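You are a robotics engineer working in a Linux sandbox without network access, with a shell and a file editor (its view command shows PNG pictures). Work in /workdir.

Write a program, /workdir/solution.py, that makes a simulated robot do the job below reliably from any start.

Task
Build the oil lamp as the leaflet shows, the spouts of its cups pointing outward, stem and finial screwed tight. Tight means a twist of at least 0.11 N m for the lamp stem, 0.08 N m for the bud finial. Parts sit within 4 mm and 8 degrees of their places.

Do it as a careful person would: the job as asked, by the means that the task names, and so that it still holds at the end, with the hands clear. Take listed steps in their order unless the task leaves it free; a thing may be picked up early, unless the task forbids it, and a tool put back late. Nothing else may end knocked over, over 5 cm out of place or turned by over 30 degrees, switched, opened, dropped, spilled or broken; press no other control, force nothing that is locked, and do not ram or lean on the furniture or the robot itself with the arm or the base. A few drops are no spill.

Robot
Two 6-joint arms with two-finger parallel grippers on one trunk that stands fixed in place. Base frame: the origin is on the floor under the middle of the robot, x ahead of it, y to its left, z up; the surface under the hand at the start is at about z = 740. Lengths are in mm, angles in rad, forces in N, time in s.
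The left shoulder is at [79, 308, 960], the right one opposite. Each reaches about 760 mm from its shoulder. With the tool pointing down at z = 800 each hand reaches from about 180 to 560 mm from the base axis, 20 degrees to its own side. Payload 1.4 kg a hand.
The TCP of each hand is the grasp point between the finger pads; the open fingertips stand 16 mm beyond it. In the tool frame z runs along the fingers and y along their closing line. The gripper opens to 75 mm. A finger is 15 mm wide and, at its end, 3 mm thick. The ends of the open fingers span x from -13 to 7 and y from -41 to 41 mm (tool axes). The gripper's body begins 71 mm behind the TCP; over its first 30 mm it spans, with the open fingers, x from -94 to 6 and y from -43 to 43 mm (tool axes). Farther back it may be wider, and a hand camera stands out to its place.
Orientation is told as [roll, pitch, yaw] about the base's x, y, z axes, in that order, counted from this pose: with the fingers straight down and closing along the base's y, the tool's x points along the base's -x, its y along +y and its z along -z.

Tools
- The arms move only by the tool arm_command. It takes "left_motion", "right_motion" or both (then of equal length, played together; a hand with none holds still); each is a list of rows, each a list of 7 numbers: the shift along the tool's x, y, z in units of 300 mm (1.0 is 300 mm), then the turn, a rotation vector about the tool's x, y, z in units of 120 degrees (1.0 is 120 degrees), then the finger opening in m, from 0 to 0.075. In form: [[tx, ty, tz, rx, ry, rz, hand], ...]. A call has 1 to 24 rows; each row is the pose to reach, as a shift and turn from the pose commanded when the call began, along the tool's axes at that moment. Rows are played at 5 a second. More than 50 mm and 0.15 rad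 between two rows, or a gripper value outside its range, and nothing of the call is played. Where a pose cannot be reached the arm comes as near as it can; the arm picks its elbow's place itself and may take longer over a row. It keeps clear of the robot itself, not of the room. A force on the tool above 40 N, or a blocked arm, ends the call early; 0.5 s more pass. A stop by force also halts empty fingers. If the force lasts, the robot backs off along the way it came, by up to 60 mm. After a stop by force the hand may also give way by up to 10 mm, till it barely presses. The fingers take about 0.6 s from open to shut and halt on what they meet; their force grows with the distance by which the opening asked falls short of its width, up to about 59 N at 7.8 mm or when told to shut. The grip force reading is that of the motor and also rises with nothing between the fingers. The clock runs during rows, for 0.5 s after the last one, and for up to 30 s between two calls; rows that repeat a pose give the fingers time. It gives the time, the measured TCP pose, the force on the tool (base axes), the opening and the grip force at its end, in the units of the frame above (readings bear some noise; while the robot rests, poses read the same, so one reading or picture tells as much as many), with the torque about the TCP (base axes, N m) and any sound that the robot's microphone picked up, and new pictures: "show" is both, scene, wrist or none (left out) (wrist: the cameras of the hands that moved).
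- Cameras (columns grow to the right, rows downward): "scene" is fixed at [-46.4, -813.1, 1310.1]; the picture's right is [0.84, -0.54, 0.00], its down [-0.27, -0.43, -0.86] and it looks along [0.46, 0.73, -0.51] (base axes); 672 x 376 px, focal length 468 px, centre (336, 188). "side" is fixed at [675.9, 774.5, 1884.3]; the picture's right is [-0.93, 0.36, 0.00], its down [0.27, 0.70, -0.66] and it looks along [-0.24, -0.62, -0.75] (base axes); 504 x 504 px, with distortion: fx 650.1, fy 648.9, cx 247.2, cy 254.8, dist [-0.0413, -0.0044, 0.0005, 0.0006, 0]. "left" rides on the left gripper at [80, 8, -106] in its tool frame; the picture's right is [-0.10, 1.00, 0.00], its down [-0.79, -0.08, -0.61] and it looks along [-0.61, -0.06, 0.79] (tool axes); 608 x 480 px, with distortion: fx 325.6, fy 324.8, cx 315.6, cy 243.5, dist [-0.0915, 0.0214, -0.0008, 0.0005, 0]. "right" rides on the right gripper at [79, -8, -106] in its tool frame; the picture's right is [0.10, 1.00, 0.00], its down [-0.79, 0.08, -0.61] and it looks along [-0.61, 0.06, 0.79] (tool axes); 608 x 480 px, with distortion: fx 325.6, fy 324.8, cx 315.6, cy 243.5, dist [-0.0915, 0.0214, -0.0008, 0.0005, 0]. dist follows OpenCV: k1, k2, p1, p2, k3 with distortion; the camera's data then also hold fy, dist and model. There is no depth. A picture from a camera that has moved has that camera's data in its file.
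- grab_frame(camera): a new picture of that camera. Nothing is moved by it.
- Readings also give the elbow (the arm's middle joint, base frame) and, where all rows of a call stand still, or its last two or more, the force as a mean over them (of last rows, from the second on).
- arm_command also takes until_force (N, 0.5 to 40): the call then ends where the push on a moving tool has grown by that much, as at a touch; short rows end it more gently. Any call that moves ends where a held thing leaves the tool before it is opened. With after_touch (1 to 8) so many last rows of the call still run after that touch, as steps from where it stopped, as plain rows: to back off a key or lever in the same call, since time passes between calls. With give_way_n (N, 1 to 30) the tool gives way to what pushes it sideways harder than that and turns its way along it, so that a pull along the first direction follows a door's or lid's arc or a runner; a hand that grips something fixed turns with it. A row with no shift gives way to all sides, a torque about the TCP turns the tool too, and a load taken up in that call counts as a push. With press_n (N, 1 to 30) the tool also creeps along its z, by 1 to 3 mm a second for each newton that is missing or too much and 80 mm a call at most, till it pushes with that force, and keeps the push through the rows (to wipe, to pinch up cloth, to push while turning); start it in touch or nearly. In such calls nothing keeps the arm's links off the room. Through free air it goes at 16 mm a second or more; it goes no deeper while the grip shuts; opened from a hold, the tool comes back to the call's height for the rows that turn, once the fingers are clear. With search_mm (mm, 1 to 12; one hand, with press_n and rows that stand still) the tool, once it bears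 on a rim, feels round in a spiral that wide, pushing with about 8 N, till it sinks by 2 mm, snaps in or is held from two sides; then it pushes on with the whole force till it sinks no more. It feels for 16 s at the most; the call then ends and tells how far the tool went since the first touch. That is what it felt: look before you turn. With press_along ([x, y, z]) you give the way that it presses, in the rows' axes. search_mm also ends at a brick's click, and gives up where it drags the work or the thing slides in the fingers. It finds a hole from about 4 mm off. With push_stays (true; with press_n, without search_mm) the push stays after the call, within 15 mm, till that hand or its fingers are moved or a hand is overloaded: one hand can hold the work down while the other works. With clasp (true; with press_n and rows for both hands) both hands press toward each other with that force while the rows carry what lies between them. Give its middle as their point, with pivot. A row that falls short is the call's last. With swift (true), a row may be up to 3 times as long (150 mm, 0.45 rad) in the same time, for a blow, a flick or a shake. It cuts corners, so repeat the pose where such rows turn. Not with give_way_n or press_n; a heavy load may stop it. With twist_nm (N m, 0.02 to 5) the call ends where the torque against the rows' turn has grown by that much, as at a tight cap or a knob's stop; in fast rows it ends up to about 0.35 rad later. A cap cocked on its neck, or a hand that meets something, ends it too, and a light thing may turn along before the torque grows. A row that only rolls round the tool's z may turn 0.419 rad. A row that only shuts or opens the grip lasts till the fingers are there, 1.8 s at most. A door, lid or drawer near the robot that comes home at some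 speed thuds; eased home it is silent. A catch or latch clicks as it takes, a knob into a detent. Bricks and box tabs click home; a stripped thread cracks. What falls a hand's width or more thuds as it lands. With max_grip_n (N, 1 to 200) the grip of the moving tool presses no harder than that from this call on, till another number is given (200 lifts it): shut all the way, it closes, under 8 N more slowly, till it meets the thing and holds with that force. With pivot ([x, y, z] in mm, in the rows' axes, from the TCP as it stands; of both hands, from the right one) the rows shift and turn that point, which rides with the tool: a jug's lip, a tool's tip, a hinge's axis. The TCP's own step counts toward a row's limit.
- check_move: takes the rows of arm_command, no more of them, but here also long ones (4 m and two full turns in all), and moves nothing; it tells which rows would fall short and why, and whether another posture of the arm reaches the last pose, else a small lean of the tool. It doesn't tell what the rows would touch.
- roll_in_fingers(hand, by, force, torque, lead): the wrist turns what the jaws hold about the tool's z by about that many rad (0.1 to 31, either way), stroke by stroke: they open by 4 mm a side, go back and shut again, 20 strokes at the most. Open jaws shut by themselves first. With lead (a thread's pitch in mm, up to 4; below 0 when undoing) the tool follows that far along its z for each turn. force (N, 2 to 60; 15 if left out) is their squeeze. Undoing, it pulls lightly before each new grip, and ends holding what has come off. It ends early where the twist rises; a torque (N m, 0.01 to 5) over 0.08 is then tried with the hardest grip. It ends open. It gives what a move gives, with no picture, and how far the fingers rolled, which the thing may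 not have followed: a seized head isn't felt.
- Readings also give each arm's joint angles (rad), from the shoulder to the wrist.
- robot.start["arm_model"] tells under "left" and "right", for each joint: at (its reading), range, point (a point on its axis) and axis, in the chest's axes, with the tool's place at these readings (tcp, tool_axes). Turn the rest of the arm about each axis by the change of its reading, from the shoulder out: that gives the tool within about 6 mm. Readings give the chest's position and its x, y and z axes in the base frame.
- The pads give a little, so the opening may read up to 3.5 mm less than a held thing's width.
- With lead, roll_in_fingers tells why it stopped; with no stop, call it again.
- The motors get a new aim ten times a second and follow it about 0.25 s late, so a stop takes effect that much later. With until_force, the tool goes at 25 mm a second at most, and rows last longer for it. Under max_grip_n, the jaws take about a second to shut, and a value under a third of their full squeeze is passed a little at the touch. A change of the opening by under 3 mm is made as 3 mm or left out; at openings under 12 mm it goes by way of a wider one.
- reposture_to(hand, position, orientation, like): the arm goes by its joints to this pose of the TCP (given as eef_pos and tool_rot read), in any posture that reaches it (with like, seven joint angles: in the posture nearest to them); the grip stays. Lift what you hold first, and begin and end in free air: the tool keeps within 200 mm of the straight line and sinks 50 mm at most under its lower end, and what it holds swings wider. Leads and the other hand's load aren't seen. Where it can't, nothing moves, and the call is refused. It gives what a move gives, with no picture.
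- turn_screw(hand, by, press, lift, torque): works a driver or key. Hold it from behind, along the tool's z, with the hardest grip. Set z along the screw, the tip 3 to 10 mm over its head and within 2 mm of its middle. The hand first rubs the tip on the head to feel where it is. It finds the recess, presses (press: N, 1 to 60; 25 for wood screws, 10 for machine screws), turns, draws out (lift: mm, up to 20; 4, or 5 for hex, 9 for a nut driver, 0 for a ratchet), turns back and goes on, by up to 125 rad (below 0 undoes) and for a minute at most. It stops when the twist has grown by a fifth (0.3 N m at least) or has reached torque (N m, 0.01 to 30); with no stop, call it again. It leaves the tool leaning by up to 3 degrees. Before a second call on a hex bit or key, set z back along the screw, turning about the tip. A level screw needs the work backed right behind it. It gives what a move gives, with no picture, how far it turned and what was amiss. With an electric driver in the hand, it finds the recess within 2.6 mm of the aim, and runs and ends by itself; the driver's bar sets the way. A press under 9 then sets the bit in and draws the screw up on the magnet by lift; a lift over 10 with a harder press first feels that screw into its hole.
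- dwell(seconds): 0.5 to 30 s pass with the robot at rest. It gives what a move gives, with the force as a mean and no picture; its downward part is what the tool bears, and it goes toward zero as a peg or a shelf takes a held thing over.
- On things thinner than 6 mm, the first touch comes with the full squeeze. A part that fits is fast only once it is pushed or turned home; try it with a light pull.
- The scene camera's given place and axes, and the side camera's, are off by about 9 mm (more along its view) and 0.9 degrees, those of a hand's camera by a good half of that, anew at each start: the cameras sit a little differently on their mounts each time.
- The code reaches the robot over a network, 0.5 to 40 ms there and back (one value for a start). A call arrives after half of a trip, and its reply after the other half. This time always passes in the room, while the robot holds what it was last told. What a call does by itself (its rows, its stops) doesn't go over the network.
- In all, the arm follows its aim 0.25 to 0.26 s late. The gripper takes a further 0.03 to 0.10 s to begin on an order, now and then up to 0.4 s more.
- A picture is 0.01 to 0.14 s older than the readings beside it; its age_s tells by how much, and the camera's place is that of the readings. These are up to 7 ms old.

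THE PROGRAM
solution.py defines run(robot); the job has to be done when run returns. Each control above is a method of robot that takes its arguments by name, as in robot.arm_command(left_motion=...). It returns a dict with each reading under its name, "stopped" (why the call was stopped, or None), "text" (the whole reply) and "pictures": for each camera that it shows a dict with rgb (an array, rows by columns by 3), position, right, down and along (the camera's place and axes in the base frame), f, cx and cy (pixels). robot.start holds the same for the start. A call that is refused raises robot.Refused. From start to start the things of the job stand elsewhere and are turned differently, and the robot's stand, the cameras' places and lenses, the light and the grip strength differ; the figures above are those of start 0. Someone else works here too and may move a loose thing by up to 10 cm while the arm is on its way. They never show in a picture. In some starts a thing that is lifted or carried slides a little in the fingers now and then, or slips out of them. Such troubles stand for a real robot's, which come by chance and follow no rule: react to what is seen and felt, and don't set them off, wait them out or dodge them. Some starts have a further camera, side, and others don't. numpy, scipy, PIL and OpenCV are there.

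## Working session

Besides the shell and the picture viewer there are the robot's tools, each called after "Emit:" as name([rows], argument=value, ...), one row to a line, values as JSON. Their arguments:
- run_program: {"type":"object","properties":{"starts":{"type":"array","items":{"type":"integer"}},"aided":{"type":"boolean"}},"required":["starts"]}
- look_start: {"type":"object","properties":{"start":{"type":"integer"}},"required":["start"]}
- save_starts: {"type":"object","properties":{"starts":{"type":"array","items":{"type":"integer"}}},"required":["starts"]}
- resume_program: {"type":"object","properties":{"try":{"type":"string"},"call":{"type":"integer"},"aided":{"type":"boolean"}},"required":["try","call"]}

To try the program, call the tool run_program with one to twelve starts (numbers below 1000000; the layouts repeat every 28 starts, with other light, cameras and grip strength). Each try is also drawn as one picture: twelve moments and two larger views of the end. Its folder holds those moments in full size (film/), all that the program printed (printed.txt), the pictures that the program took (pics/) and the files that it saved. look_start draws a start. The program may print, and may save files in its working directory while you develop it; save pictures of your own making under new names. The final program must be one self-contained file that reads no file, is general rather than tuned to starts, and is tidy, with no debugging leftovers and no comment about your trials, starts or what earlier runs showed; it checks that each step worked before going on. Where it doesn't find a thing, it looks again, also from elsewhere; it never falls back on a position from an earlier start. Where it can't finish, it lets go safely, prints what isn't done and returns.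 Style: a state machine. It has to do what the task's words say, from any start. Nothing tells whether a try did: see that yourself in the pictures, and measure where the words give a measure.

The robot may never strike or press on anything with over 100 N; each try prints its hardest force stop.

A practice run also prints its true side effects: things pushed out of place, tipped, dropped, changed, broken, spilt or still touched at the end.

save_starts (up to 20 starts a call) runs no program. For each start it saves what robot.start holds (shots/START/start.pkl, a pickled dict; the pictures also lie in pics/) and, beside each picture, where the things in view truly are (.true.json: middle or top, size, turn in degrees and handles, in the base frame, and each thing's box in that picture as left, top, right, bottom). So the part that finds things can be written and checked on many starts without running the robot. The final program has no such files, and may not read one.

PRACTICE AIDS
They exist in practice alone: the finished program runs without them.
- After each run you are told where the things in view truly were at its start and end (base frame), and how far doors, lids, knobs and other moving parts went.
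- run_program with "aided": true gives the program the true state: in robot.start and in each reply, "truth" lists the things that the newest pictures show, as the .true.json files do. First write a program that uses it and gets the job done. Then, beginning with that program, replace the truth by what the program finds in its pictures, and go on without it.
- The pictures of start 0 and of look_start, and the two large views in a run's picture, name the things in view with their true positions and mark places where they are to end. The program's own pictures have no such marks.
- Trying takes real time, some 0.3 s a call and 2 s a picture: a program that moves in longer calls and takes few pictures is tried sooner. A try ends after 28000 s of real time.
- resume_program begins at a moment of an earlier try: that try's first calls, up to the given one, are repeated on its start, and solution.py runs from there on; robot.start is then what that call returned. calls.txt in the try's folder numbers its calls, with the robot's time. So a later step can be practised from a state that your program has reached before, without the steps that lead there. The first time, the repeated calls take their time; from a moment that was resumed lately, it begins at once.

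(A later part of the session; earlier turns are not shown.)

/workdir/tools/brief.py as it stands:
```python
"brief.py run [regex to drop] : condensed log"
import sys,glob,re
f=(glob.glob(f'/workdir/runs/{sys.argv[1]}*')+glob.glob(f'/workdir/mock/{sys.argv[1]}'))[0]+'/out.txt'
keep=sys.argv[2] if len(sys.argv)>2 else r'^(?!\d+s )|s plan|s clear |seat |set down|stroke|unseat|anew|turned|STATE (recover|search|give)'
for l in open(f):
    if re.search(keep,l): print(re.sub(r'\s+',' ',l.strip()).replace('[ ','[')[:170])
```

Emit:
run_program(starts=[122,121,134,114,116,118,120,123,125,126])

```text
start 122: the program ran to its end; ended at 1720 s after 901 calls; force stops 0; side effects: none; picture: runs/046_start122/film.png
truly, at the start (base frame, mm): lamp arm middle [504.0, 284.0, 780.0], turned 0.0 degrees; oil cup middle [313.0, -19.0, 762.0], turned -145.0 degrees; lamp arm middle [504.0, 242.0, 780.0], turned 0.0 degrees; oil cup middle [321.0, -148.0, 762.0], turned -23.0 degrees; lamp arm middle [504.0, 200.0, 780.0], turned 0.0 degrees; oil cup middle [432.0, -166.0, 762.0], turned -129.0 degrees; lamp arm middle [504.0, 158.0, 780.0], turned 0.0 degrees; oil cup middle [641.0, -137.0, 753.0], turned -152.0 degrees; lamp arm middle [504.0, 116.0, 780.0], turned 0.0 degrees; oil cup middle [359.0, -331.0, 762.0], turned 126.0 degrees; locking collar middle [329.0, 92.0, 757.0], turned -2.0 degrees; top dish middle [581.0, -300.0, 761.0], turned -97.0 degrees; lamp stem middle [424.0, 214.0, 761.0], turned 82.0 degrees; bud finial middle [623.0, -33.0, 760.0], turned 94.0 degrees; oil lamp base middle [475.0, -50.0, 805.0], turned -90.0 degrees; red felt board middle [465.0, -50.0, 762.0], turned -90.0 degrees
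truly, at the end (base frame, mm): lamp arm middle [395.0, -90.0, 821.0], turned -76.0 degrees; oil cup middle [298.0, -83.0, 844.0], turned -148.0 degrees; lamp arm middle [403.0, 22.0, 821.0], turned 68.0 degrees; oil cup middle [404.0, -127.0, 844.0], turned -77.0 degrees; lamp arm middle [440.0, -37.0, 821.0], turned -4.0 degrees; oil cup middle [477.0, -40.0, 844.0], turned -4.0 degrees; lamp arm middle [336.0, 6.0, 821.0], turned 140.0 degrees; oil cup middle [418.0, 57.0, 844.0], turned 67.0 degrees; lamp arm middle [331.0, -64.0, 821.0], turned -148.0 degrees; oil cup middle [307.0, 30.0, 844.0], turned 140.0 degrees; locking collar middle [381.0, -33.0, 844.0], turned -53.0 degrees; top dish middle [380.0, -33.0, 920.0], turned -42.0 degrees; lamp stem middle [381.0, -32.0, 897.0], turned -95.0 degrees; bud finial middle [381.0, -32.0, 954.0], turned 136.0 degrees; red pill case middle [380.0, 575.0, 749.0], turned 90.0 degrees; brown mailer right inner wall middle [430.0, 653.0, 741.0], turned to 0.0 degrees (shut 90.0, open 0.0)
truly, parts that move: brown mailer right front ear turns from 90 (shut) to 0 (open) degrees: -0 at the start, -0 to -0 on the way, -0 at the end; brown mailer right inner wall turns from 90 (shut) to 0 (open) degrees: 0 at the start, 0 to 0 on the way, 0 at the end

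start 121: the program ran to its end; ended at 1856 s after 1128 calls; force stops 0; side effects: none; picture: runs/046_start121/film.png
truly, at the start (base frame, mm): lamp arm middle [404.0, 334.0, 780.0], turned 0.0 degrees; oil cup middle [566.0, -27.0, 753.0], turned -39.0 degrees; lamp arm middle [404.0, 292.0, 780.0], turned 0.0 degrees; oil cup middle [545.0, -204.0, 753.0], turned -99.0 degrees; lamp arm middle [404.0, 250.0, 780.0], turned 0.0 degrees; oil cup middle [230.0, -381.0, 753.0], turned 169.0 degrees; lamp arm middle [404.0, 208.0, 780.0], turned 0.0 degrees; oil cup middle [480.0, -120.0, 762.0], turned -122.0 degrees; lamp arm middle [404.0, 166.0, 780.0], turned 0.0 degrees; oil cup middle [349.0, -343.0, 762.0], turned 66.0 degrees; locking collar middle [502.0, 332.0, 757.0], turned -5.0 degrees; top dish middle [485.0, -300.0, 761.0], turned -94.0 degrees; lamp stem middle [477.0, -19.0, 761.0], turned 39.0 degrees; bud finial middle [262.0, -237.0, 760.0], turned -106.0 degrees; oil lamp base middle [375.0, 0.0, 805.0], turned -90.0 degrees; red felt board middle [365.0, 0.0, 762.0], turned -90.0 degrees
truly, at the end (base frame, mm): lamp arm middle [399.0, -65.0, 821.0], turned -77.0 degrees; oil cup middle [482.0, -16.0, 844.0], turned -5.0 degrees; lamp arm middle [409.0, 47.0, 821.0], turned 67.0 degrees; oil cup middle [313.0, 57.0, 844.0], turned 139.0 degrees; lamp arm middle [342.0, 32.0, 821.0], turned 139.0 degrees; oil cup middle [424.0, 82.0, 844.0], turned 68.0 degrees; lamp arm middle [335.0, -37.0, 821.0], turned -149.0 degrees; oil cup middle [303.0, -57.0, 844.0], turned -150.0 degrees; lamp arm middle [445.0, -13.0, 821.0], turned -5.0 degrees; oil cup middle [407.0, -101.0, 844.0], turned -77.0 degrees; locking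 collar middle [386.0, -7.0, 844.0], turned -105.0 degrees; top dish middle [385.0, -7.0, 920.0], turned -88.0 degrees; lamp stem middle [386.0, -7.0, 897.0], turned -95.0 degrees; bud finial middle [386.0, -7.0, 954.0], turned 78.0 degrees; red pill case middle [280.0, 625.0, 749.0], turned 90.0 degrees; brass paperweight middle [370.0, 625.0, 748.0], turned 100.0 degrees

start 134: the simulator could not run this start; take another

start 114: the simulator could not run this start; take another

start 116: the program ran to its end; ended at 1705 s after 904 calls; force stops 0; side effects: none; picture: runs/046_start116/film.png
truly, at the start (base frame, mm): lamp arm middle [504.0, 284.0, 780.0], turned 0.0 degrees; oil cup middle [317.0, -340.0, 762.0], turned 87.0 degrees; lamp arm middle [504.0, 242.0, 780.0], turned 0.0 degrees; oil cup middle [527.0, -443.0, 753.0], turned -17.0 degrees; lamp arm middle [504.0, 200.0, 780.0], turned 0.0 degrees; oil cup middle [330.0, -441.0, 753.0], turned -22.0 degrees; lamp arm middle [504.0, 158.0, 780.0], turned 0.0 degrees; oil cup middle [616.0, -226.0, 762.0], turned 173.0 degrees; lamp arm middle [504.0, 116.0, 780.0], turned 0.0 degrees; oil cup middle [452.0, -222.0, 762.0], turned -77.0 degrees; locking collar middle [614.0, -20.0, 757.0], turned -4.0 degrees; top dish middle [462.0, -312.0, 761.0], turned 170.0 degrees; lamp stem middle [385.0, 24.0, 761.0], turned 52.0 degrees; bud finial middle [595.0, 90.0, 760.0], turned -66.0 degrees; red pill case middle [380.0, 575.0, 749.0], turned 90.0 degrees; brown mailer right inner wall middle [430.0, 654.0, 741.0], turned to 0.0 degrees (shut 90.0, open 0.0)
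truly, at the end (base frame, mm): lamp arm middle [395.0, -51.0, 821.0], turned -79.0 degrees; oil cup middle [299.0, -40.0, 844.0], turned -151.0 degrees; lamp arm middle [332.0, -21.0, 821.0], turned -151.0 degrees; oil cup middle [480.0, -5.0, 844.0], turned -7.0 degrees; lamp arm middle [443.0, -1.0, 821.0], turned -7.0 degrees; oil cup middle [402.0, -88.0, 844.0], turned -80.0 degrees; lamp arm middle [341.0, 47.0, 821.0], turned 137.0 degrees; oil cup middle [426.0, 94.0, 844.0], turned 64.0 degrees; lamp arm middle [410.0, 60.0, 821.0], turned 65.0 degrees; oil cup middle [314.0, 73.0, 844.0], turned 137.0 degrees; locking collar middle [384.0, 7.0, 844.0], turned 14.0 degrees; top dish middle [384.0, 7.0, 920.0], turned 146.0 degrees; lamp stem middle [384.0, 7.0, 897.0], turned 24.0 degrees; bud finial middle [384.0, 7.0, 954.0], turned 21.0 degrees
truly, parts that move: brown mailer right inner wall turns from 90 (shut) to 0 (open) degrees: 0 at the start, 0 to 0 on the way, 0 at the end; brown mailer right front ear turns from 90 (shut) to 0 (open) degrees: -0 at the start, -0 to -0 on the way, -0 at the end

start 118: the simulator could not run this start; take another

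start 120: the program ran to its end; ended at 1634 s after 905 calls; force stops 0; side effects: none; picture: runs/046_start120/film.png
truly, at the start (base frame, mm): lamp arm middle [454.0, 384.0, 780.0], turned 0.0 degrees; oil cup middle [316.0, 83.0, 762.0], turned -99.0 degrees; lamp arm middle [454.0, 342.0, 780.0], turned 0.0 degrees; oil cup middle [299.0, -69.0, 762.0], turned 44.0 degrees; lamp arm middle [454.0, 300.0, 780.0], turned 0.0 degrees; oil cup middle [541.0, -258.0, 762.0], turned 148.0 degrees; lamp arm middle [454.0, 258.0, 780.0], turned 0.0 degrees; oil cup middle [599.0, -154.0, 753.0], turned 67.0 degrees; lamp arm middle [454.0, 216.0, 780.0], turned 0.0 degrees; oil cup middle [273.0, 12.0, 762.0], turned -1.0 degrees; locking collar middle [537.0, 116.0, 757.0], turned 49.0 degrees; top dish middle [424.0, -137.0, 761.0], turned -73.0 degrees; lamp stem middle [303.0, 254.0, 760.0], turned 168.0 degrees; bud finial middle [536.0, -339.0, 751.0], turned 169.0 degrees; oil lamp base middle [425.0, 50.0, 805.0], turned -90.0 degrees; red felt board middle [415.0, 50.0, 762.0], turned -90.0 degrees
truly, at the end (base frame, mm): lamp arm middle [422.0, -2.0, 821.0], turned -97.0 degrees; oil cup middle [495.0, 128.0, 844.0], turned 47.0 degrees; lamp arm middle [400.0, 108.0, 821.0], turned 119.0 degrees; oil cup middle [417.0, -40.0, 844.0], turned -97.0 degrees; lamp arm middle [371.0, 45.0, 821.0], turned -169.0 degrees; oil cup middle [517.0, 16.0, 844.0], turned -25.0 degrees; lamp arm middle [469.0, 100.0, 821.0], turned 47.0 degrees; oil cup middle [334.0, 38.0, 844.0], turned -169.0 degrees; lamp arm middle [483.0, 31.0, 821.0], turned -25.0 degrees; oil cup middle [381.0, 141.0, 844.0], turned 119.0 degrees; locking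 collar middle [429.0, 56.0, 844.0], turned 151.0 degrees; top dish middle [429.0, 57.0, 920.0], turned -58.0 degrees; lamp stem middle [429.0, 56.0, 897.0], turned -15.0 degrees; bud finial middle [429.0, 56.0, 954.0], turned -56.0 degrees; red pill case middle [330.0, 675.0, 749.0], turned 90.0 degrees; brass paperweight middle [420.0, 675.0, 748.0], turned 100.0 degrees

start 123: the program ran to its end; ended at 2362 s after 1485 calls; force stops 0; side effects: none; picture: runs/046_start123/film.png
truly, at the start (base frame, mm): lamp arm middle [454.0, 284.0, 780.0], turned 0.0 degrees; oil cup middle [312.0, 4.0, 762.0], turned 0.0 degrees; lamp arm middle [454.0, 242.0, 780.0], turned 0.0 degrees; oil cup middle [304.0, -88.0, 762.0], turned -53.0 degrees; lamp arm middle [454.0, 200.0, 780.0], turned 0.0 degrees; oil cup middle [403.0, -172.0, 762.0], turned -65.0 degrees; lamp arm middle [454.0, 158.0, 780.0], turned 0.0 degrees; oil cup middle [305.0, -182.0, 762.0], turned 59.0 degrees; lamp arm middle [454.0, 116.0, 780.0], turned 0.0 degrees; oil cup middle [388.0, -434.0, 753.0], turned 76.0 degrees; locking collar middle [544.0, 207.0, 757.0], turned -165.0 degrees; top dish middle [541.0, -380.0, 761.0], turned 20.0 degrees; lamp stem middle [498.0, 61.0, 760.0], turned 52.0 degrees; bud finial middle [620.0, -17.0, 751.0], turned -134.0 degrees; oil lamp base middle [425.0, -50.0, 805.0], turned -90.0 degrees; red pill case middle [330.0, 575.0, 749.0], turned 90.0 degrees
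truly, at the end (base frame, mm): lamp arm middle [276.0, -24.0, 821.0], turned -150.0 degrees; oil cup middle [255.0, 71.0, 844.0], turned 138.0 degrees; lamp arm middle [351.0, 60.0, 821.0], turned 66.0 degrees; oil cup middle [244.0, -42.0, 844.0], turned -150.0 degrees; lamp arm middle [386.0, 0.0, 821.0], turned -6.0 degrees; oil cup middle [348.0, -88.0, 844.0], turned -78.0 degrees; lamp arm middle [283.0, 45.0, 821.0], turned 138.0 degrees; oil cup middle [366.0, 95.0, 844.0], turned 67.0 degrees; lamp arm middle [340.0, -51.0, 821.0], turned -78.0 degrees; oil cup middle [424.0, -3.0, 844.0], turned -6.0 degrees; locking collar middle [327.0, 6.0, 844.0], turned 50.0 degrees; top dish middle [328.0, 7.0, 920.0], turned 29.0 degrees; lamp stem middle [327.0, 6.0, 897.0], turned 63.0 degrees; bud finial middle [327.0, 6.0, 954.0], turned -63.0 degrees; brown mailer right front ear middle [296.0, 725.0, 741.0], turned to -0.0 degrees (shut 90.0, open 0.0); green trinket case middle [520.0, 610.0, 748.0], turned -96.0 degrees
truly, parts that move: brown mailer right front ear turns from 90 (shut) to 0 (open) degrees: -0 at the start, -0 to -0 on the way, -0 at the end

start 125: the program ran to its end; ended at 1602 s after 903 calls; force stops 0; side effects: none; picture: runs/046_start125/film.png
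truly, at the start (base frame, mm): lamp arm middle [454.0, 284.0, 780.0], turned 0.0 degrees; oil cup middle [560.0, -29.0, 762.0], turned -106.0 degrees; lamp arm middle [454.0, 242.0, 780.0], turned 0.0 degrees; oil cup middle [296.0, -119.0, 762.0], turned -154.0 degrees; lamp arm middle [454.0, 200.0, 780.0], turned 0.0 degrees; oil cup middle [284.0, -290.0, 762.0], turned 108.0 degrees; lamp arm middle [454.0, 158.0, 780.0], turned 0.0 degrees; oil cup middle [555.0, -105.0, 762.0], turned -70.0 degrees; lamp arm middle [454.0, 116.0, 780.0], turned 0.0 degrees; oil cup middle [599.0, -260.0, 753.0], turned 110.0 degrees; locking collar middle [337.0, 212.0, 757.0], turned -53.0 degrees; top dish middle [512.0, -407.0, 761.0], turned 39.0 degrees; lamp stem middle [408.0, -157.0, 760.0], turned -44.0 degrees; bud finial middle [564.0, -177.0, 760.0], turned 66.0 degrees; red pill case middle [330.0, 575.0, 749.0], turned 90.0 degrees; oil lamp base middle [425.0, -50.0, 805.0], turned -90.0 degrees
truly, at the end (base frame, mm): lamp arm middle [314.0, 33.0, 821.0], turned 116.0 degrees; oil cup middle [409.0, 48.0, 844.0], turned 44.0 degrees; lamp arm middle [282.0, -28.0, 821.0], turned -172.0 degrees; oil cup middle [324.0, -115.0, 844.0], turned -99.0 degrees; lamp arm middle [393.0, -47.0, 821.0], turned -28.0 degrees; oil cup middle [244.0, -34.0, 844.0], turned -172.0 degrees; lamp arm middle [331.0, -78.0, 821.0], turned -100.0 degrees; oil cup middle [426.0, -64.0, 844.0], turned -28.0 degrees; lamp arm middle [382.0, 22.0, 821.0], turned 44.0 degrees; oil cup middle [297.0, 67.0, 844.0], turned 116.0 degrees; locking collar middle [340.0, -20.0, 844.0], turned -130.0 degrees; top dish middle [340.0, -20.0, 920.0], turned 55.0 degrees; lamp stem middle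 [340.0, -20.0, 897.0], turned 172.0 degrees; bud finial middle [340.0, -20.0, 954.0], turned 126.0 degrees; red pill case middle [330.0, 575.0, 749.0], turned 90.0 degrees; brass paperweight middle [420.0, 575.0, 748.0], turned 100.0 degrees
truly, parts that move: brown mailer right front ear turns from 90 (shut) to 0 (open) degrees: -0 at the start, -0 to -0 on the way, -0 at the end

start 126: the program ran to its end; ended at 1446 s after 764 calls; force stops 0; side effects: none; picture: runs/046_start126/film.png
truly, at the start (base frame, mm): lamp arm middle [454.0, 284.0, 780.0], turned 0.0 degrees; oil cup middle [411.0, -233.0, 762.0], turned 120.0 degrees; lamp arm middle [454.0, 242.0, 780.0], turned 0.0 degrees; oil cup middle [397.0, -419.0, 762.0], turned -60.0 degrees; lamp arm middle [454.0, 200.0, 780.0], turned 0.0 degrees; oil cup middle [268.0, -331.0, 762.0], turned 133.0 degrees; lamp arm middle [454.0, 158.0, 780.0], turned 0.0 degrees; oil cup middle [395.0, -154.0, 762.0], turned -89.0 degrees; lamp arm middle [454.0, 116.0, 780.0], turned 0.0 degrees; oil cup middle [532.0, -91.0, 762.0], turned -144.0 degrees; locking collar middle [265.0, -56.0, 757.0], turned -138.0 degrees; top dish middle [537.0, -406.0, 761.0], turned 94.0 degrees; lamp stem middle [252.0, 128.0, 759.0], turned -116.0 degrees; bud finial middle [451.0, -326.0, 760.0], turned 161.0 degrees; oil lamp base middle [425.0, -50.0, 805.0], turned -90.0 degrees; red felt board middle [415.0, -50.0, 762.0], turned -90.0 degrees
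truly, at the end (base frame, mm): lamp arm middle [319.0, 48.0, 821.0], turned 103.0 degrees; oil cup middle [293.0, -98.0, 844.0], turned -113.0 degrees; lamp arm middle [376.0, -49.0, 821.0], turned -41.0 degrees; oil cup middle [415.0, 40.0, 844.0], turned 30.0 degrees; lamp arm middle [273.0, -4.0, 821.0], turned 175.0 degrees; oil cup middle [311.0, 85.0, 844.0], turned 102.0 degrees; lamp arm middle [309.0, -64.0, 821.0], turned -114.0 degrees; oil cup middle [236.0, 0.0, 844.0], turned 174.0 degrees; lamp arm middle [383.0, 21.0, 821.0], turned 31.0 degrees; oil cup middle [404.0, -74.0, 844.0], turned -42.0 degrees; locking collar middle [333.0, -10.0, 844.0], turned 108.0 degrees; top dish middle [331.0, -9.0, 920.0], turned 132.0 degrees; lamp stem middle [332.0, -9.0, 897.0], turned 51.0 degrees; bud finial middle [332.0, -9.0, 954.0], turned 134.0 degrees; red pill case middle [330.0, 575.0, 749.0], turned 90.0 degrees; brass paperweight middle [420.0, 575.0, 748.0], turned 100.0 degrees
```

```bash
cd /workdir; ls runs | grep 046; for s in 134 114 118; do ls runs/046_start$s 2>/dev/null | tr '\n' ' '; tail -3 runs/046_start$s/out.txt 2>/dev/null; done; for s in 122 121 116 120 123 125 126; do echo "== $s"; python tools/brief.py 046_start$s '^(?!\d+s )' | cut -c1-150; done; df -h /workdir | tail -1; du -sh runs
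```

```text
046_start114
046_start116
046_start118
046_start120
046_start121
046_start122
046_start123
046_start125
046_start126
046_start134
moves.pkl notes.pkl out.txt pics printed.txt solution.py 18s rack#19 0.44 [-1.79 1.17 -0.31][ 0.32 -0.06 0.3 ]
18s part#20 collar 0.56 [407.91 278.54 755.27] 0.36 -178.69 1397.39
18s explored#21 left 168.77 4169.90 96 [0, 0, 1, 5, 1, 1]
moves.pkl notes.pkl out.txt pics printed.txt solution.py 17s part#22 collar 0.62 [580.89 107.37 752.5 ] 17.69 178.33 1467.79
17s explored#23 left 276.79 4369.63 79 [0, 0, 0, 5, 1, 1]
18s board [416.13  0.09 749. ][0.  0.  0.14] [682.81 82.  740. ][ 2.28 23.93 -10.7 ]
moves.pkl notes.pkl out.txt pics printed.txt solution.py 19s     moving [5.16 2.33 3.92][-0.38 1.09 -0.03]
49s     moving [1.44 0.7 0.13][-0.18 0.4 -0.02]
67s     moving [7.03 3.99 6.62][-0.65 1.48 -0.2 ]
== 122
lay_down: out of reach
pick: the stem is not where it was
The lamp is built.
REAL 2378.6004717350006
== 121
lay_down: left hand out of reach, approached as far as the arm can
The lamp is built.
REAL 2548.2264609336853
== 116
pick: the cup is not where it was
pick: the finial is not where it was
The lamp is built.
REAL 2380.528388738632
== 120
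The lamp is built.
REAL 2360.0886781215668
== 123
pick: stopped in row 7 (right hand): the held thing left the tool; the commanded pose is now the measured one
the cup has fallen
mount: the arm does not go into its seat
mount: the arm does not go into its seat
pick: right hand out of reach, approached as far as the arm can
pick: the cup is not where it was
lay_down: the finial is not where it was
The lamp is built.
REAL 2884.1872675418854
== 125
pick: the finial is not where it was
The lamp is built.
REAL 2336.4943828582764
== 126
The lamp is built.
REAL 2225.5763194561005
/dev/vda        252G  8.4G   73G  11% /
6.7G	runs
```

```bash
cd /workdir && ls && wc -l src/* && cat tools/build.py && cat solution.py
```

```text
data
dev
mock
pics
runs
shots
solution.py
src
start0
sub.py
tmp
tools
   103 src/10_geometry.py
    14 src/15_dev.py
   113 src/20_mesh.py
    61 src/25_parts.py
   121 src/27_kinds.py
   231 src/30_vision.py
   311 src/40_hand.py
   189 src/50_bench.py
   394 src/55_looking.py
   240 src/60_handling.py
   270 src/70_fitting.py
   297 src/80_states.py
  2344 total
import glob,sys,re
src=''.join(open(f).read() for f in sorted(glob.glob('/workdir/src/*.py')))
open('/workdir/dev/lamp.py','w').write(src)
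if 'final' in sys.argv:
    out=''.join(l for l in src.splitlines(True) if not l.rstrip().endswith('#DEV'))
    open('/workdir/solution.py','w').write(out.rstrip()+'\n')
import sys,traceback; sys.path.insert(0,'/workdir/dev')
from ex import *
def run(robot):
    sys.stdout=open('out.txt','w',buffering=1); t0=time.time(); b=None
    try: b=Builder(robot); b.run()
    except Exception: print(traceback.format_exc())
    print('REAL',time.time()-t0)
    if robot.start.get('truth') is not None: verdict(robot)
```

```bash
cd /workdir && cat src/10* src/15* src/20* src/25* src/27*
```

```text
"""Builds the five-armed brass oil lamp.

The hand cameras find the parts by matching meshes to the edges in their pictures. The same
matching calibrates both arms, and lines a held part up with its place. Lengths are in mm,
angles in rad; poses are 4x4 matrices in the robot's base frame unless they are named otherwise.
"""
import contextlib
import copy
import functools
import time
from collections import namedtuple

import cv2
import numpy as np
from scipy.ndimage import binary_fill_holes
from scipy.optimize import least_squares
from scipy.sparse.csgraph import dijkstra
from scipy.spatial import cKDTree
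from scipy.spatial.transform import Rotation

RNG = np.random.default_rng(1)
X, Y, Z = np.eye(3)
DEG = np.pi / 180


# ---------------------------------------------------------------------------------------------
# Geometry
# ---------------------------------------------------------------------------------------------

def norm(v):
    return np.linalg.norm(v, axis=-1)


def unit(v):
    return v / (norm(v)[..., None] + 1e-12)


def wrap(angle, period=2 * np.pi):
    return (angle + period / 2) % period - period / 2


def heading(v):
    return np.arctan2(v[..., 1], v[..., 0])


def toward(angle):
    return np.stack([np.cos(angle), np.sin(angle), np.zeros_like(angle)], -1)


def frame(rotation=np.eye(3), position=(0, 0, 0)):
    rotation, position = np.asarray(rotation), np.asarray(position)
    pose = np.zeros(np.broadcast_shapes(rotation.shape[:-2], position.shape[:-1]) + (4, 4))
    pose[..., :3, :3], pose[..., :3, 3], pose[..., 3, 3] = rotation, position, 1
    return pose


def shift(*offset):
    return frame(position=offset[0] if len(offset) == 1 else offset)


def turn(vector, about=(0, 0, 0)):
    """Rotation by a rotation vector round a point."""
    rotation = Rotation.from_rotvec(np.reshape(vector, (-1, 3))).as_matrix().reshape(*np.shape(vector), 3)
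    return frame(rotation, about - rotation @ np.asarray(about, float))


def spin(angle):
    return turn(np.multiply.outer(angle, Z))


def inv(pose):
    back = np.swapaxes(pose[..., :3, :3], -1, -2)
    return frame(back, -(back @ pose[..., :3, 3:])[..., 0])


def apply(pose, points):
    return np.asarray(points) @ np.swapaxes(pose[..., :3, :3], -1, -2) + (
        pose[..., None, :3, 3] if pose.ndim > 2 and np.ndim(points) > 1 else pose[..., :3, 3])


def nudge(step):
    """Pose of a small step: a shift and a rotation vector."""
    step = np.asarray(step, float)
    return frame(Rotation.from_rotvec(step[..., 3:]).as_matrix(), step[..., :3])


def step_of(pose):
    return np.concatenate([pose[..., :3, 3], Rotation.from_matrix(pose[..., :3, :3]).as_rotvec()], -1)


def lean_of(pose):
    """Angle between a pose's z axis and the vertical."""
    return np.arccos(np.clip(pose[..., 2, 2], -1, 1))


def freedom(shifts, turns, axes=np.eye(4)):
    """Likely small steps of a body (6 x n): along and round the given axes, in the body's frame."""
    rotation, origin = axes[:3, :3], axes[:3, 3]
    basis = np.block([[rotation, np.cross(origin, rotation.T).T], [np.zeros((3, 3)), rotation]])
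    size = np.r_[np.broadcast_to(shifts, 3), np.broadcast_to(turns, 3)]
    return (basis * size)[:, size > 0]


NOTES = []  #DEV
def note(tag, view, items, *values):  #DEV
    import pickle, time  #DEV
    np.set_printoptions(precision=2, suppress=True, linewidth=200)  #DEV
    def text(v):  #DEV
        if isinstance(v, np.ndarray) and v.shape == (6,): return f"{v[:3]}{v[3:] / DEG}".replace("  ", " ")  #DEV
        return f"{v:.2f}" if isinstance(v, (float, np.floating)) else str([int(x) for x in v]) if isinstance(v, list) and v and isinstance(v[0], np.integer) else str(v)  #DEV
    mark = ""  #DEV
    if view is not None:  #DEV
        mark = f"#{len(NOTES)}"; NOTES.append(0)  #DEV
        names = {id(v): k for k, v in globals().items() if isinstance(v, Shape)}  #DEV
        pic = dict(jpg=cv2.imencode(".jpg", view.rgb, [cv2.IMWRITE_JPEG_QUALITY, 97, cv2.IMWRITE_JPEG_SAMPLING_FACTOR, cv2.IMWRITE_JPEG_SAMPLING_FACTOR_444])[1], f=view.focal[0], fy=view.focal[1], cx=view.middle[0] + .5, cy=view.middle[1] + .5, dist=view.dist, right=view.given[:3, 0], down=view.given[:3, 1], along=view.given[:3, 2], position=view.given[:3, 3])  #DEV
        with open("notes.pkl", "ab") as f: pickle.dump(dict(tag=tag, pic=pic, pose=view.pose, tool=view.tool, joints=view.joints, opening=view.opening, items=[(names.get(id(s)), M) for s, M in items]), f)  #DEV
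    print(f"{time.process_time():.0f}s {tag}{mark}", *map(text, values))  #DEV
# ---------------------------------------------------------------------------------------------
# Meshes
# ---------------------------------------------------------------------------------------------

def loft(rings, cap=False):
    """Skin over rings of points that run counter-clockwise as seen from the last ring."""
    rings = np.asarray(rings, float)
    count, size = rings.shape[:2]
    i, j = np.mgrid[:count - 1, :size]
    a, b = i * size + j, i * size + (j + 1) % size
    faces = [np.stack(corners, -1).reshape(-1, 3) for corners in ((a, b, b + size), (a, b + size, a + size))]
    if cap:
        k = np.arange(1, size - 1)
        faces += [np.c_[0 * k, k + 1, k], np.c_[0 * k, k, k + 1] + (count - 1) * size]
    return rings.reshape(-1, 3), np.concatenate(faces)


def lathe(profile, sides=32, at=(0, 0, 0)):
    """Turned body from a profile of (radius, height)."""
    around = toward(np.arange(sides) * 2 * np.pi / sides)
    return loft([max(r, 0.01) * around + z * Z + at for r, z in profile])


def rectangle(x0, x1, half_width, z):
    return np.array([[x0, -half_width, z], [x1, -half_width, z], [x1, half_width, z], [x0, half_width, z]])


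def block(x0, x1, half_width, z0, z1):
    return loft([rectangle(x0, x1, half_width, z0), rectangle(x0, x1, half_width, z1)], cap=True)


def ribbon(path, thickness, width):
    """Bar of rectangular section along a path in the xz plane."""
    path = np.insert(np.asarray(path, float), 1, 0, axis=1)
    across = np.cross(unit(np.gradient(path, axis=0)), Y) * np.reshape(thickness, (-1, 1)) / 2
    side = Y * width / 2
    return loft(np.stack([path - across - side, path - across + side,
                          path + across + side, path + across - side], 1), cap=True)


def thinned(points, spacing):
    return points[np.unique(np.round(points / spacing), axis=0, return_index=True)[1]]


class Shape:
    """Triangle mesh that tells which of its edges show from a viewpoint."""

    def __init__(self, meshes, lines=(), crease=55, brass=True):
        starts = np.cumsum([0] + [len(points) for points, _ in meshes])
        self.points = np.concatenate([points for points, _ in meshes])
        self.faces = np.concatenate([faces + start for (_, faces), start in zip(meshes, starts)])
        self.lines = np.array(lines, float).reshape(-1, 2, 3)
        self.brass = brass
        self.centre = (self.points.min(0) + self.points.max(0)) / 2
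        self.radius = norm(self.points - self.centre).max()
        corners = self.points[self.faces]
        self.normals = unit(np.cross(corners[:, 1] - corners[:, 0], corners[:, 2] - corners[:, 0]))
        self.levels = (self.normals * corners[:, 0]).sum(1)
        edges = np.sort(np.stack([self.faces, np.roll(self.faces, -1, 1)], -1).reshape(-1, 2), 1)
        order = np.lexsort(edges.T)
        shared = np.flatnonzero((np.diff(edges[order], axis=0) == 0).all(1))
        sides = np.c_[order[shared], order[shared + 1]] // 3
        bend = np.prod(self.normals[sides], axis=1).sum(1)
        bent = bend < 0.9999
        self.edges, self.sides = edges[order[shared[bent]]], sides[bent]
        self.sharp = bend[bent] < np.cos(crease * DEG)

    def scatter(self, spacing):
        """Points about that far apart all over the surface."""
        corners = self.points[self.faces]
        area = norm(np.cross(corners[:, 1] - corners[:, 0], corners[:, 2] - corners[:, 0]))
        faces = RNG.choice(len(area), int(4 * area.sum() / spacing ** 2), p=area / area.sum())
        points = np.r_[self.points, (RNG.dirichlet([1, 1, 1], len(faces))[..., None] * corners[faces]).sum(1)]
        return thinned(points, spacing)

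    def skin(self):
        return self.scatter(4 if self.radius < 150 else 10)

    def fine_skin(self):
        return self.scatter(2)

    def outline(self, eye, spacing):
        """Points on silhouettes and creases, the edges' directions, and silhouettes' outward normals."""
        a, b = (self.normals @ eye > self.levels)[self.sides].T
        shown = np.flatnonzero((a != b) | (a & self.sharp))
        ends = np.concatenate([self.points[self.edges[shown]], self.lines])
        outward = np.concatenate([self.normals[self.sides[shown]].sum(1) * (a != b)[shown, None],
                                  np.zeros((len(self.lines), 3))])
        along, ray = ends[:, 1] - ends[:, 0], ends.mean(1) - eye
        size = norm(np.cross(along, ray)) / (ray * ray).sum(1) / spacing
        total = np.cumsum(size)
        marks = np.arange(0.5, total[-1])
        i = np.searchsorted(total, marks)
        part = 1 - (total[i] - marks) / size[i]
        self.src = (np.r_[shown, -1 - np.arange(len(self.lines))][i], part)  #DEV
        return ends[i, 0] + along[i] * part[:, None], unit(along[i]), outward[i]

    def hides(self, eye, points, depth=0.35):
        """Which of the points lie behind the mesh."""
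        hidden = norm(np.cross(unit(points - eye), self.centre - eye)) < self.radius
        if hidden.any():
            facing = self.normals @ eye > self.levels
            corners = (self.points[self.faces[facing]] - eye).astype(np.float32)
            rays = (points[hidden] - eye).astype(np.float32)
            hit = rays @ self.normals[facing].T.astype(np.float32) < (
                self.levels[facing] - self.normals[facing] @ eye - depth).astype(np.float32)
            for i in range(3):
                hit &= rays @ np.cross(corners[:, i], corners[:, (i + 1) % 3]).T <= 0
            hidden[hidden] = hit.any(1)
        return hidden

# ---------------------------------------------------------------------------------------------
# The lamp's parts and the gripper
# ---------------------------------------------------------------------------------------------

TABLE, BOARD = 740.0, 749.0
HUB_TOP, SLOT_RADIUS, STUD_TOP = 78.2, 19.5, 113.0
PEG_AT, PAN_TOP, PEG_TOP = 72.3, 5.6, 14.2
SLOTS = np.arange(5) * 72 * DEG
ON_PEG = shift(PEG_AT, 0, PAN_TOP - 0.6)

# Sections of a finger: z, front x, back x, thickness, and how far it stands back from the pad.
FINGER = np.array([(-61.85, 6.04, -90, 21.7, 4.2), (-47.1, 6.67, -61.1, 19.4, 2.95), (-10.7, 6.11, -29.75, 6.65, 1.05),
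                   (2.77, 6.48, -16.46, 4.95, 0), (16, 6.24, -4.38, 2.77, 0)])


def base_shape():
    body = lathe([(0, 0), (62, 0), (62, 8.9), (21, 26), (12.5, 40), (12.5, 42), (15.8, 45), (15.8, 48), (12, 52),
                  (12, 61.2), (30, 61.2), (30, HUB_TOP), (11, HUB_TOP), (11, 86.8), (3.1, 86.8),
                  (3.1, STUD_TOP), (0, STUD_TOP)], 48)
    mouths = [apply(spin(angle), rectangle(14.85, 25.05, 4.12, HUB_TOP + 0.01)) for angle in SLOTS]
    return Shape([body], [(mouth[i - 1], mouth[i]) for mouth in mouths for i in range(4)], crease=60)


def arm_shape():
    """The origin is where the tenon meets the shoulder, and x runs out to the peg."""
    bar = ribbon([(-4.7, 4.1), (7.5, 4.1), (10.5, 4.1), (13.6, 3.9), (16.7, 2.9), (19.4, 1), (21.3, -1.3), (23, -4),
                  (24.8, -7), (27.3, -10.7), (30.4, -14.2), (34.2, -17.2), (38.5, -19.1), (43, -20), (47.8, -20.2),
                  (52.5, -19.6), (57, -18.2), (61.2, -16.2), (64.9, -13.3), (68.2, -9.7), (70.6, -5.9),
                  (71.6, -2.5), (71.6, 3.6)], 8.15, 8.15)
    scroll = lathe([(4.2, -4.1), (7.6, -4.1), (7.6, 4.1), (4.2, 4.1), (4.2, -4.1)], 20)
    return Shape([bar, (apply(shift(47.3, 0, -10) @ turn(X * np.pi / 2), scroll[0]), scroll[1]),
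                  lathe([(0, 1.6), (5, 1.6), (11, 3.6), (11, PAN_TOP), (0, PAN_TOP)], 24, (PEG_AT, 0, 0)),
                  block(PEG_AT - 3.25, PEG_AT + 3.25, 3.25, PAN_TOP, PEG_TOP), block(-4.7, 4.9, 3.9, -15.5, 0.5)])


def cup_shape():
    """The spout points along x."""
    angles = np.r_[np.arange(-40, 40, 5), np.arange(40, 320, 10)] * DEG
    spout = 7.5 * np.exp(-(wrap(angles) / (17.6 * DEG)) ** 2)
    profile = [(0.01, 0, 0), (10.75, 0, 0), (10.75, 8.2, 0), (20.25, 18.1, 0.36), (21, 27, 1), (19.3, 27, 1),
               (18.55, 19.1, 0.36), (14, 15, 0), (0.01, 15, 0)]
    return Shape([loft([(r + part * spout)[:, None] * toward(angles) + z * Z for r, z, part in profile])])


def finger_shape(opening):
    points, faces = loft([np.array([[back, 0, z], [front, 0, z], [front, thick, z], [back, min(thick, 6), z]])
                          + Y * (opening / 2 + relief) for z, front, back, thick, relief in FINGER], cap=True)
    return Shape([(points, faces), (points * [1, -1, 1], faces[:, ::-1])], crease=60, brass=False)


BASE, ARM, CUP = base_shape(), arm_shape(), cup_shape()
COLLAR = Shape([lathe([(4.3, 0), (26.2, 0), (26.2, 2.7), (12.9, 5.4), (12.2, 16), (4.3, 16), (4.3, 0)])])
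DISH = Shape([lathe([(3.1, 0), (24, 0), (42.1, 12.8), (27, 4), (9.7, 2.9), (8.9, 24), (3.1, 24), (3.1, 0)], 48)])
STEM = Shape([lathe([(0, 0), (12.9, 0), (12.9, 14.1), (8, 17.7), (11.8, 28), (11.8, 30.3), (6.9, 46.1), (6.8, 51.1),
                     (10.9, 54), (10.9, 57.2), (2.6, 57.2), (2.6, 88.8), (1.8, 89.7), (0, 89.7)], 24)])
FINIAL = Shape([lathe([(0, 0), (11, 0), (11, 10.9), (6.4, 13.2), (6.4, 14.6), (10.8, 22.3), (10.8, 25.2), (0.3, 43),
                       (0, 43)], 24)])
# The room that the finished lamp takes above its foot, however it is turned.
CROWN = Shape([lathe([(12, 54), (75, 54), (103, 80), (120, 111), (71, 111), (71, 92), (26, 92), (13, 103), (13, 160),
                      (42, 172), (9, 184), (0, 193)])])


DOWN = np.diag([-1.0, 1.0, -1.0, 1.0])
ROLLS = np.arange(-180, 180, 15) * DEG
BRASS_WEIGHT = 8.3e-5


def standing(place):
    """Pose of the base on the board, from its place (x, y, turn)."""
    return shift(place * [1, 1, 0] + BOARD * Z) @ spin(place[..., 2])


def place_of(pose):
    return np.r_[apply(pose, 70 * Z)[:2], heading(pose[:3, 0])]


def hold(point, pitch, beyond):
    """Tool pose in a part's frame, leaning toward -x, with the fingertips so far beyond the point.

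    The camera is on the tool's lower side where the pitch (in degrees) is above 0, else on its upper side.
    """
    return shift(point) @ spin(np.pi * (pitch < 0)) @ turn(-pitch * DEG * Y) @ DOWN @ shift(1.5, 0, beyond - 16)


def holds_above(point, width, drop, pitches):
    """Holds whose lowest fingertip corner stays that far under the point: (pose, width, cost in fitting)."""
    return [(hold(point, p, min(drop, (drop - 6.3 * abs(np.sin(p * DEG))) / np.cos(p * DEG))), width, (p / 25) ** 2)
            for p in pitches]


def holds_across(point, width, pitches):
    """Holds on a part that lies on its side.

    The steeper ones serve only to lay it elsewhere. A camera on the upper side looks along the part and sees it badly.
    """
    return [(hold(point, side * p, 6.5), width, cost if p < 50 else np.inf)
            for p in pitches for side, cost in ((1, 1.5), (-1, 7))]


def pan_holds():
    """Holds across an arm's pan, for an arm that lies on its side or stands far off."""
    slants = [(90, side * p) for p in (32, 39, 46, 62, 78, 100) for side in (1, -1)] + [(30, 51), (30, 56)]
    return [(shift(PEG_AT, 0, 4.6) @ spin(way * azimuth * DEG) @ hold((0, 0, 0), p, 7), 22, 2.5 if abs(p) < 50 else np.inf)
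            for azimuth, p in slants for way in (1, -1)]


def tipped(*leans):
    return turn(np.multiply.outer(leans, Y) * DEG)


class Kind:
    """A kind of part: its seats on the lamp, how it may lie, and the holds that the fingers can take on it.

    From the mouth of its seat the part's tip sinks by depth, of which thread is screwed; below home it is in.
    Rests are the turns in which it can be set down, and falls those in which it may be found besides.
    Rolls are the turns of a hold round the part's axis, with their costs; without them the part is round.
    The waist is the height of a place on the axis that can be gripped from any side while the part lies.
    """

    def __init__(self, name, shape, holds, seats=(), depth=0, thread=0, tip=(0, 0, 0), rests=(), falls=(), rolls=None,
                 waist=None):
        self.name, self.shape, self.waist = name, shape, waist
        self.seats, self.rests, self.falls = (np.reshape(poses, (-1, 4, 4)) for poses in (seats, rests, falls))
        self.count, self.depth, self.thread, self.tip = len(self.seats), depth, thread, np.array(tip, float)
        self.home = min(thread + 3, (thread + depth) / 2)
        self.holds, self.widths, self.hold_costs = map(np.array, zip(*holds))
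        self.round = rolls is None
        self.rolls, self.roll_costs = (ROLLS, 0 * ROLLS) if self.round else map(np.array, rolls)
        self.grasps = spin(self.rolls)[None] @ self.holds[:, None]
        self.balls = np.insert(thinned(shape.skin, 10), 3, 4, axis=1)
        self.weight = abs(np.linalg.det(shape.points[shape.faces]).sum()) / 6 * BRASS_WEIGHT

    def tip_offset(self, pose):
        """How far the tip is from its place, for a pose in the seat's frame."""
        return apply(pose, self.tip) - self.tip

    def resting(self, turns, spots):
        """Poses with these turns in which the part's middle is over the spots and it touches their level."""
        lowest = (turns[..., 2, :3] @ self.shape.points.T).min(-1)
        middle = apply(turns, self.shape.centre)
        return shift(spots - middle * [1, 1, 0] - lowest[..., None] * Z) @ turns


PITCHES, STEEP, ACROSS = (0, 5, 10, 15, 20, 25, 30, 38), (0, 8, 16, 24, 32, 42), (40, 44, 48, 70, 90, 110, 122)
BASES = Kind("base", BASE, holds_above((0, 0, 70), 60, 8, PITCHES + (46,)))
ARMS = Kind("arm", ARM, holds_above((5.5, 0, 6), 8.2, 4.5, PITCHES + (46,)) + pan_holds(),
            spin(SLOTS) @ shift(SLOT_RADIUS, 0, HUB_TOP), 15.4, tip=(0, 0, -15.5),
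            rests=[*tipped(-2.5) @ turn(np.outer([1, -1], X) * 78.5 * DEG), *tipped(-10)], rolls=([0.0], [0.0]))
COLLARS = Kind("collar", COLLAR, holds_above((0, 0, 14), 25, 7.5, PITCHES + (-15, -30, 46)), shift(0, 0, 86.8), 26.2,
               rests=tipped(0), falls=tipped(180))
STEMS = Kind("stem", STEM, holds_above((0, 0, 29), 23.6, 10, STEEP) + holds_across((0, 0, 29), 23.6, ACROSS),
             shift(0, 0, 102.8), 10.2, 4, rests=tipped(0, 92.7), waist=29)
CUPS = Kind("cup", CUP,
            holds_above((0, 0, 24), 42, 11, PITCHES + (-15, -30, -38)) + holds_across((0, 0, 23), 42, (48, 65, 90)),
            ARMS.seats @ ON_PEG, 8.6, rests=tipped(0, 62),
            falls=[*tipped(62) @ spin(np.array([-45, 45, -100, 100, 180]) * DEG), *tipped(180)],
            rolls=(ROLLS, 0.3 * np.sin(ROLLS) ** 2 + 8 * np.sin(ROLLS) ** 8), waist=21)
DISHES = Kind("dish", DISH, holds_above((0, 0, 18), 18.3, 11, PITCHES + (-15, -30, 46)), shift(0, 0, 160), 32.8,
              rests=tipped(0), falls=tipped(165))
FINIALS = Kind("finial", FINIAL, holds_above((0, 0, 17), 22, 13, STEEP) + holds_across((0, 0, 21), 22, ACROSS),
               shift(0, 0, 184), 8.6, 5.5, rests=tipped(0, 90), waist=21)
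LEANS = np.array([spin(k * 2 * np.pi / count) @ tipped(lean)[0]
                  for lean, count in ((0, 1), (22, 6), (45, 10), (68, 12)) for k in range(count)])
SLANTS = spin(ROLLS)[:, None] @ np.array([hold((0, 0, 0), p, 6.5) for p in (-43, -36, -25, 0, 25, 36, 43, 46, 48)])
LEAFLET_ORDER = (ARMS, COLLARS, STEMS, CUPS, DISHES, FINIALS)


@functools.lru_cache(64)
def gripper_balls(opening):
    """Balls (x, y, z, radius) that fill the gripper, its camera and the wrist."""
    balls = []
    for z in (14, 8, 1, -8, -19, -32, -47, -58):
        _, front, back, thick, relief = (np.interp(z, FINGER[:, 0], column) for column in FINGER.T)
        radius = max(thick / 2, 2)
        count = int((front - back) / (2 * radius + 4)) + 1
        for x, r in np.linspace([front - radius, radius], [back + min(radius, 4), min(radius, 4)], count + 1):
            balls += [(x, side * (opening / 2 + relief + r), z, r) for side in (1, -1)]
    balls += [(x, y, -87, 20) for x in (-76, -44, -12) for y in (-36, 0, 36)]
    balls += [(-44, 0, -125, 36), (-44, 0, -180, 38), (-44, 0, -235, 50), (15, 0, -120, 14), (48, 0, -120, 14),
              (87, 0, -116, 21)]
    return np.array(balls)
```

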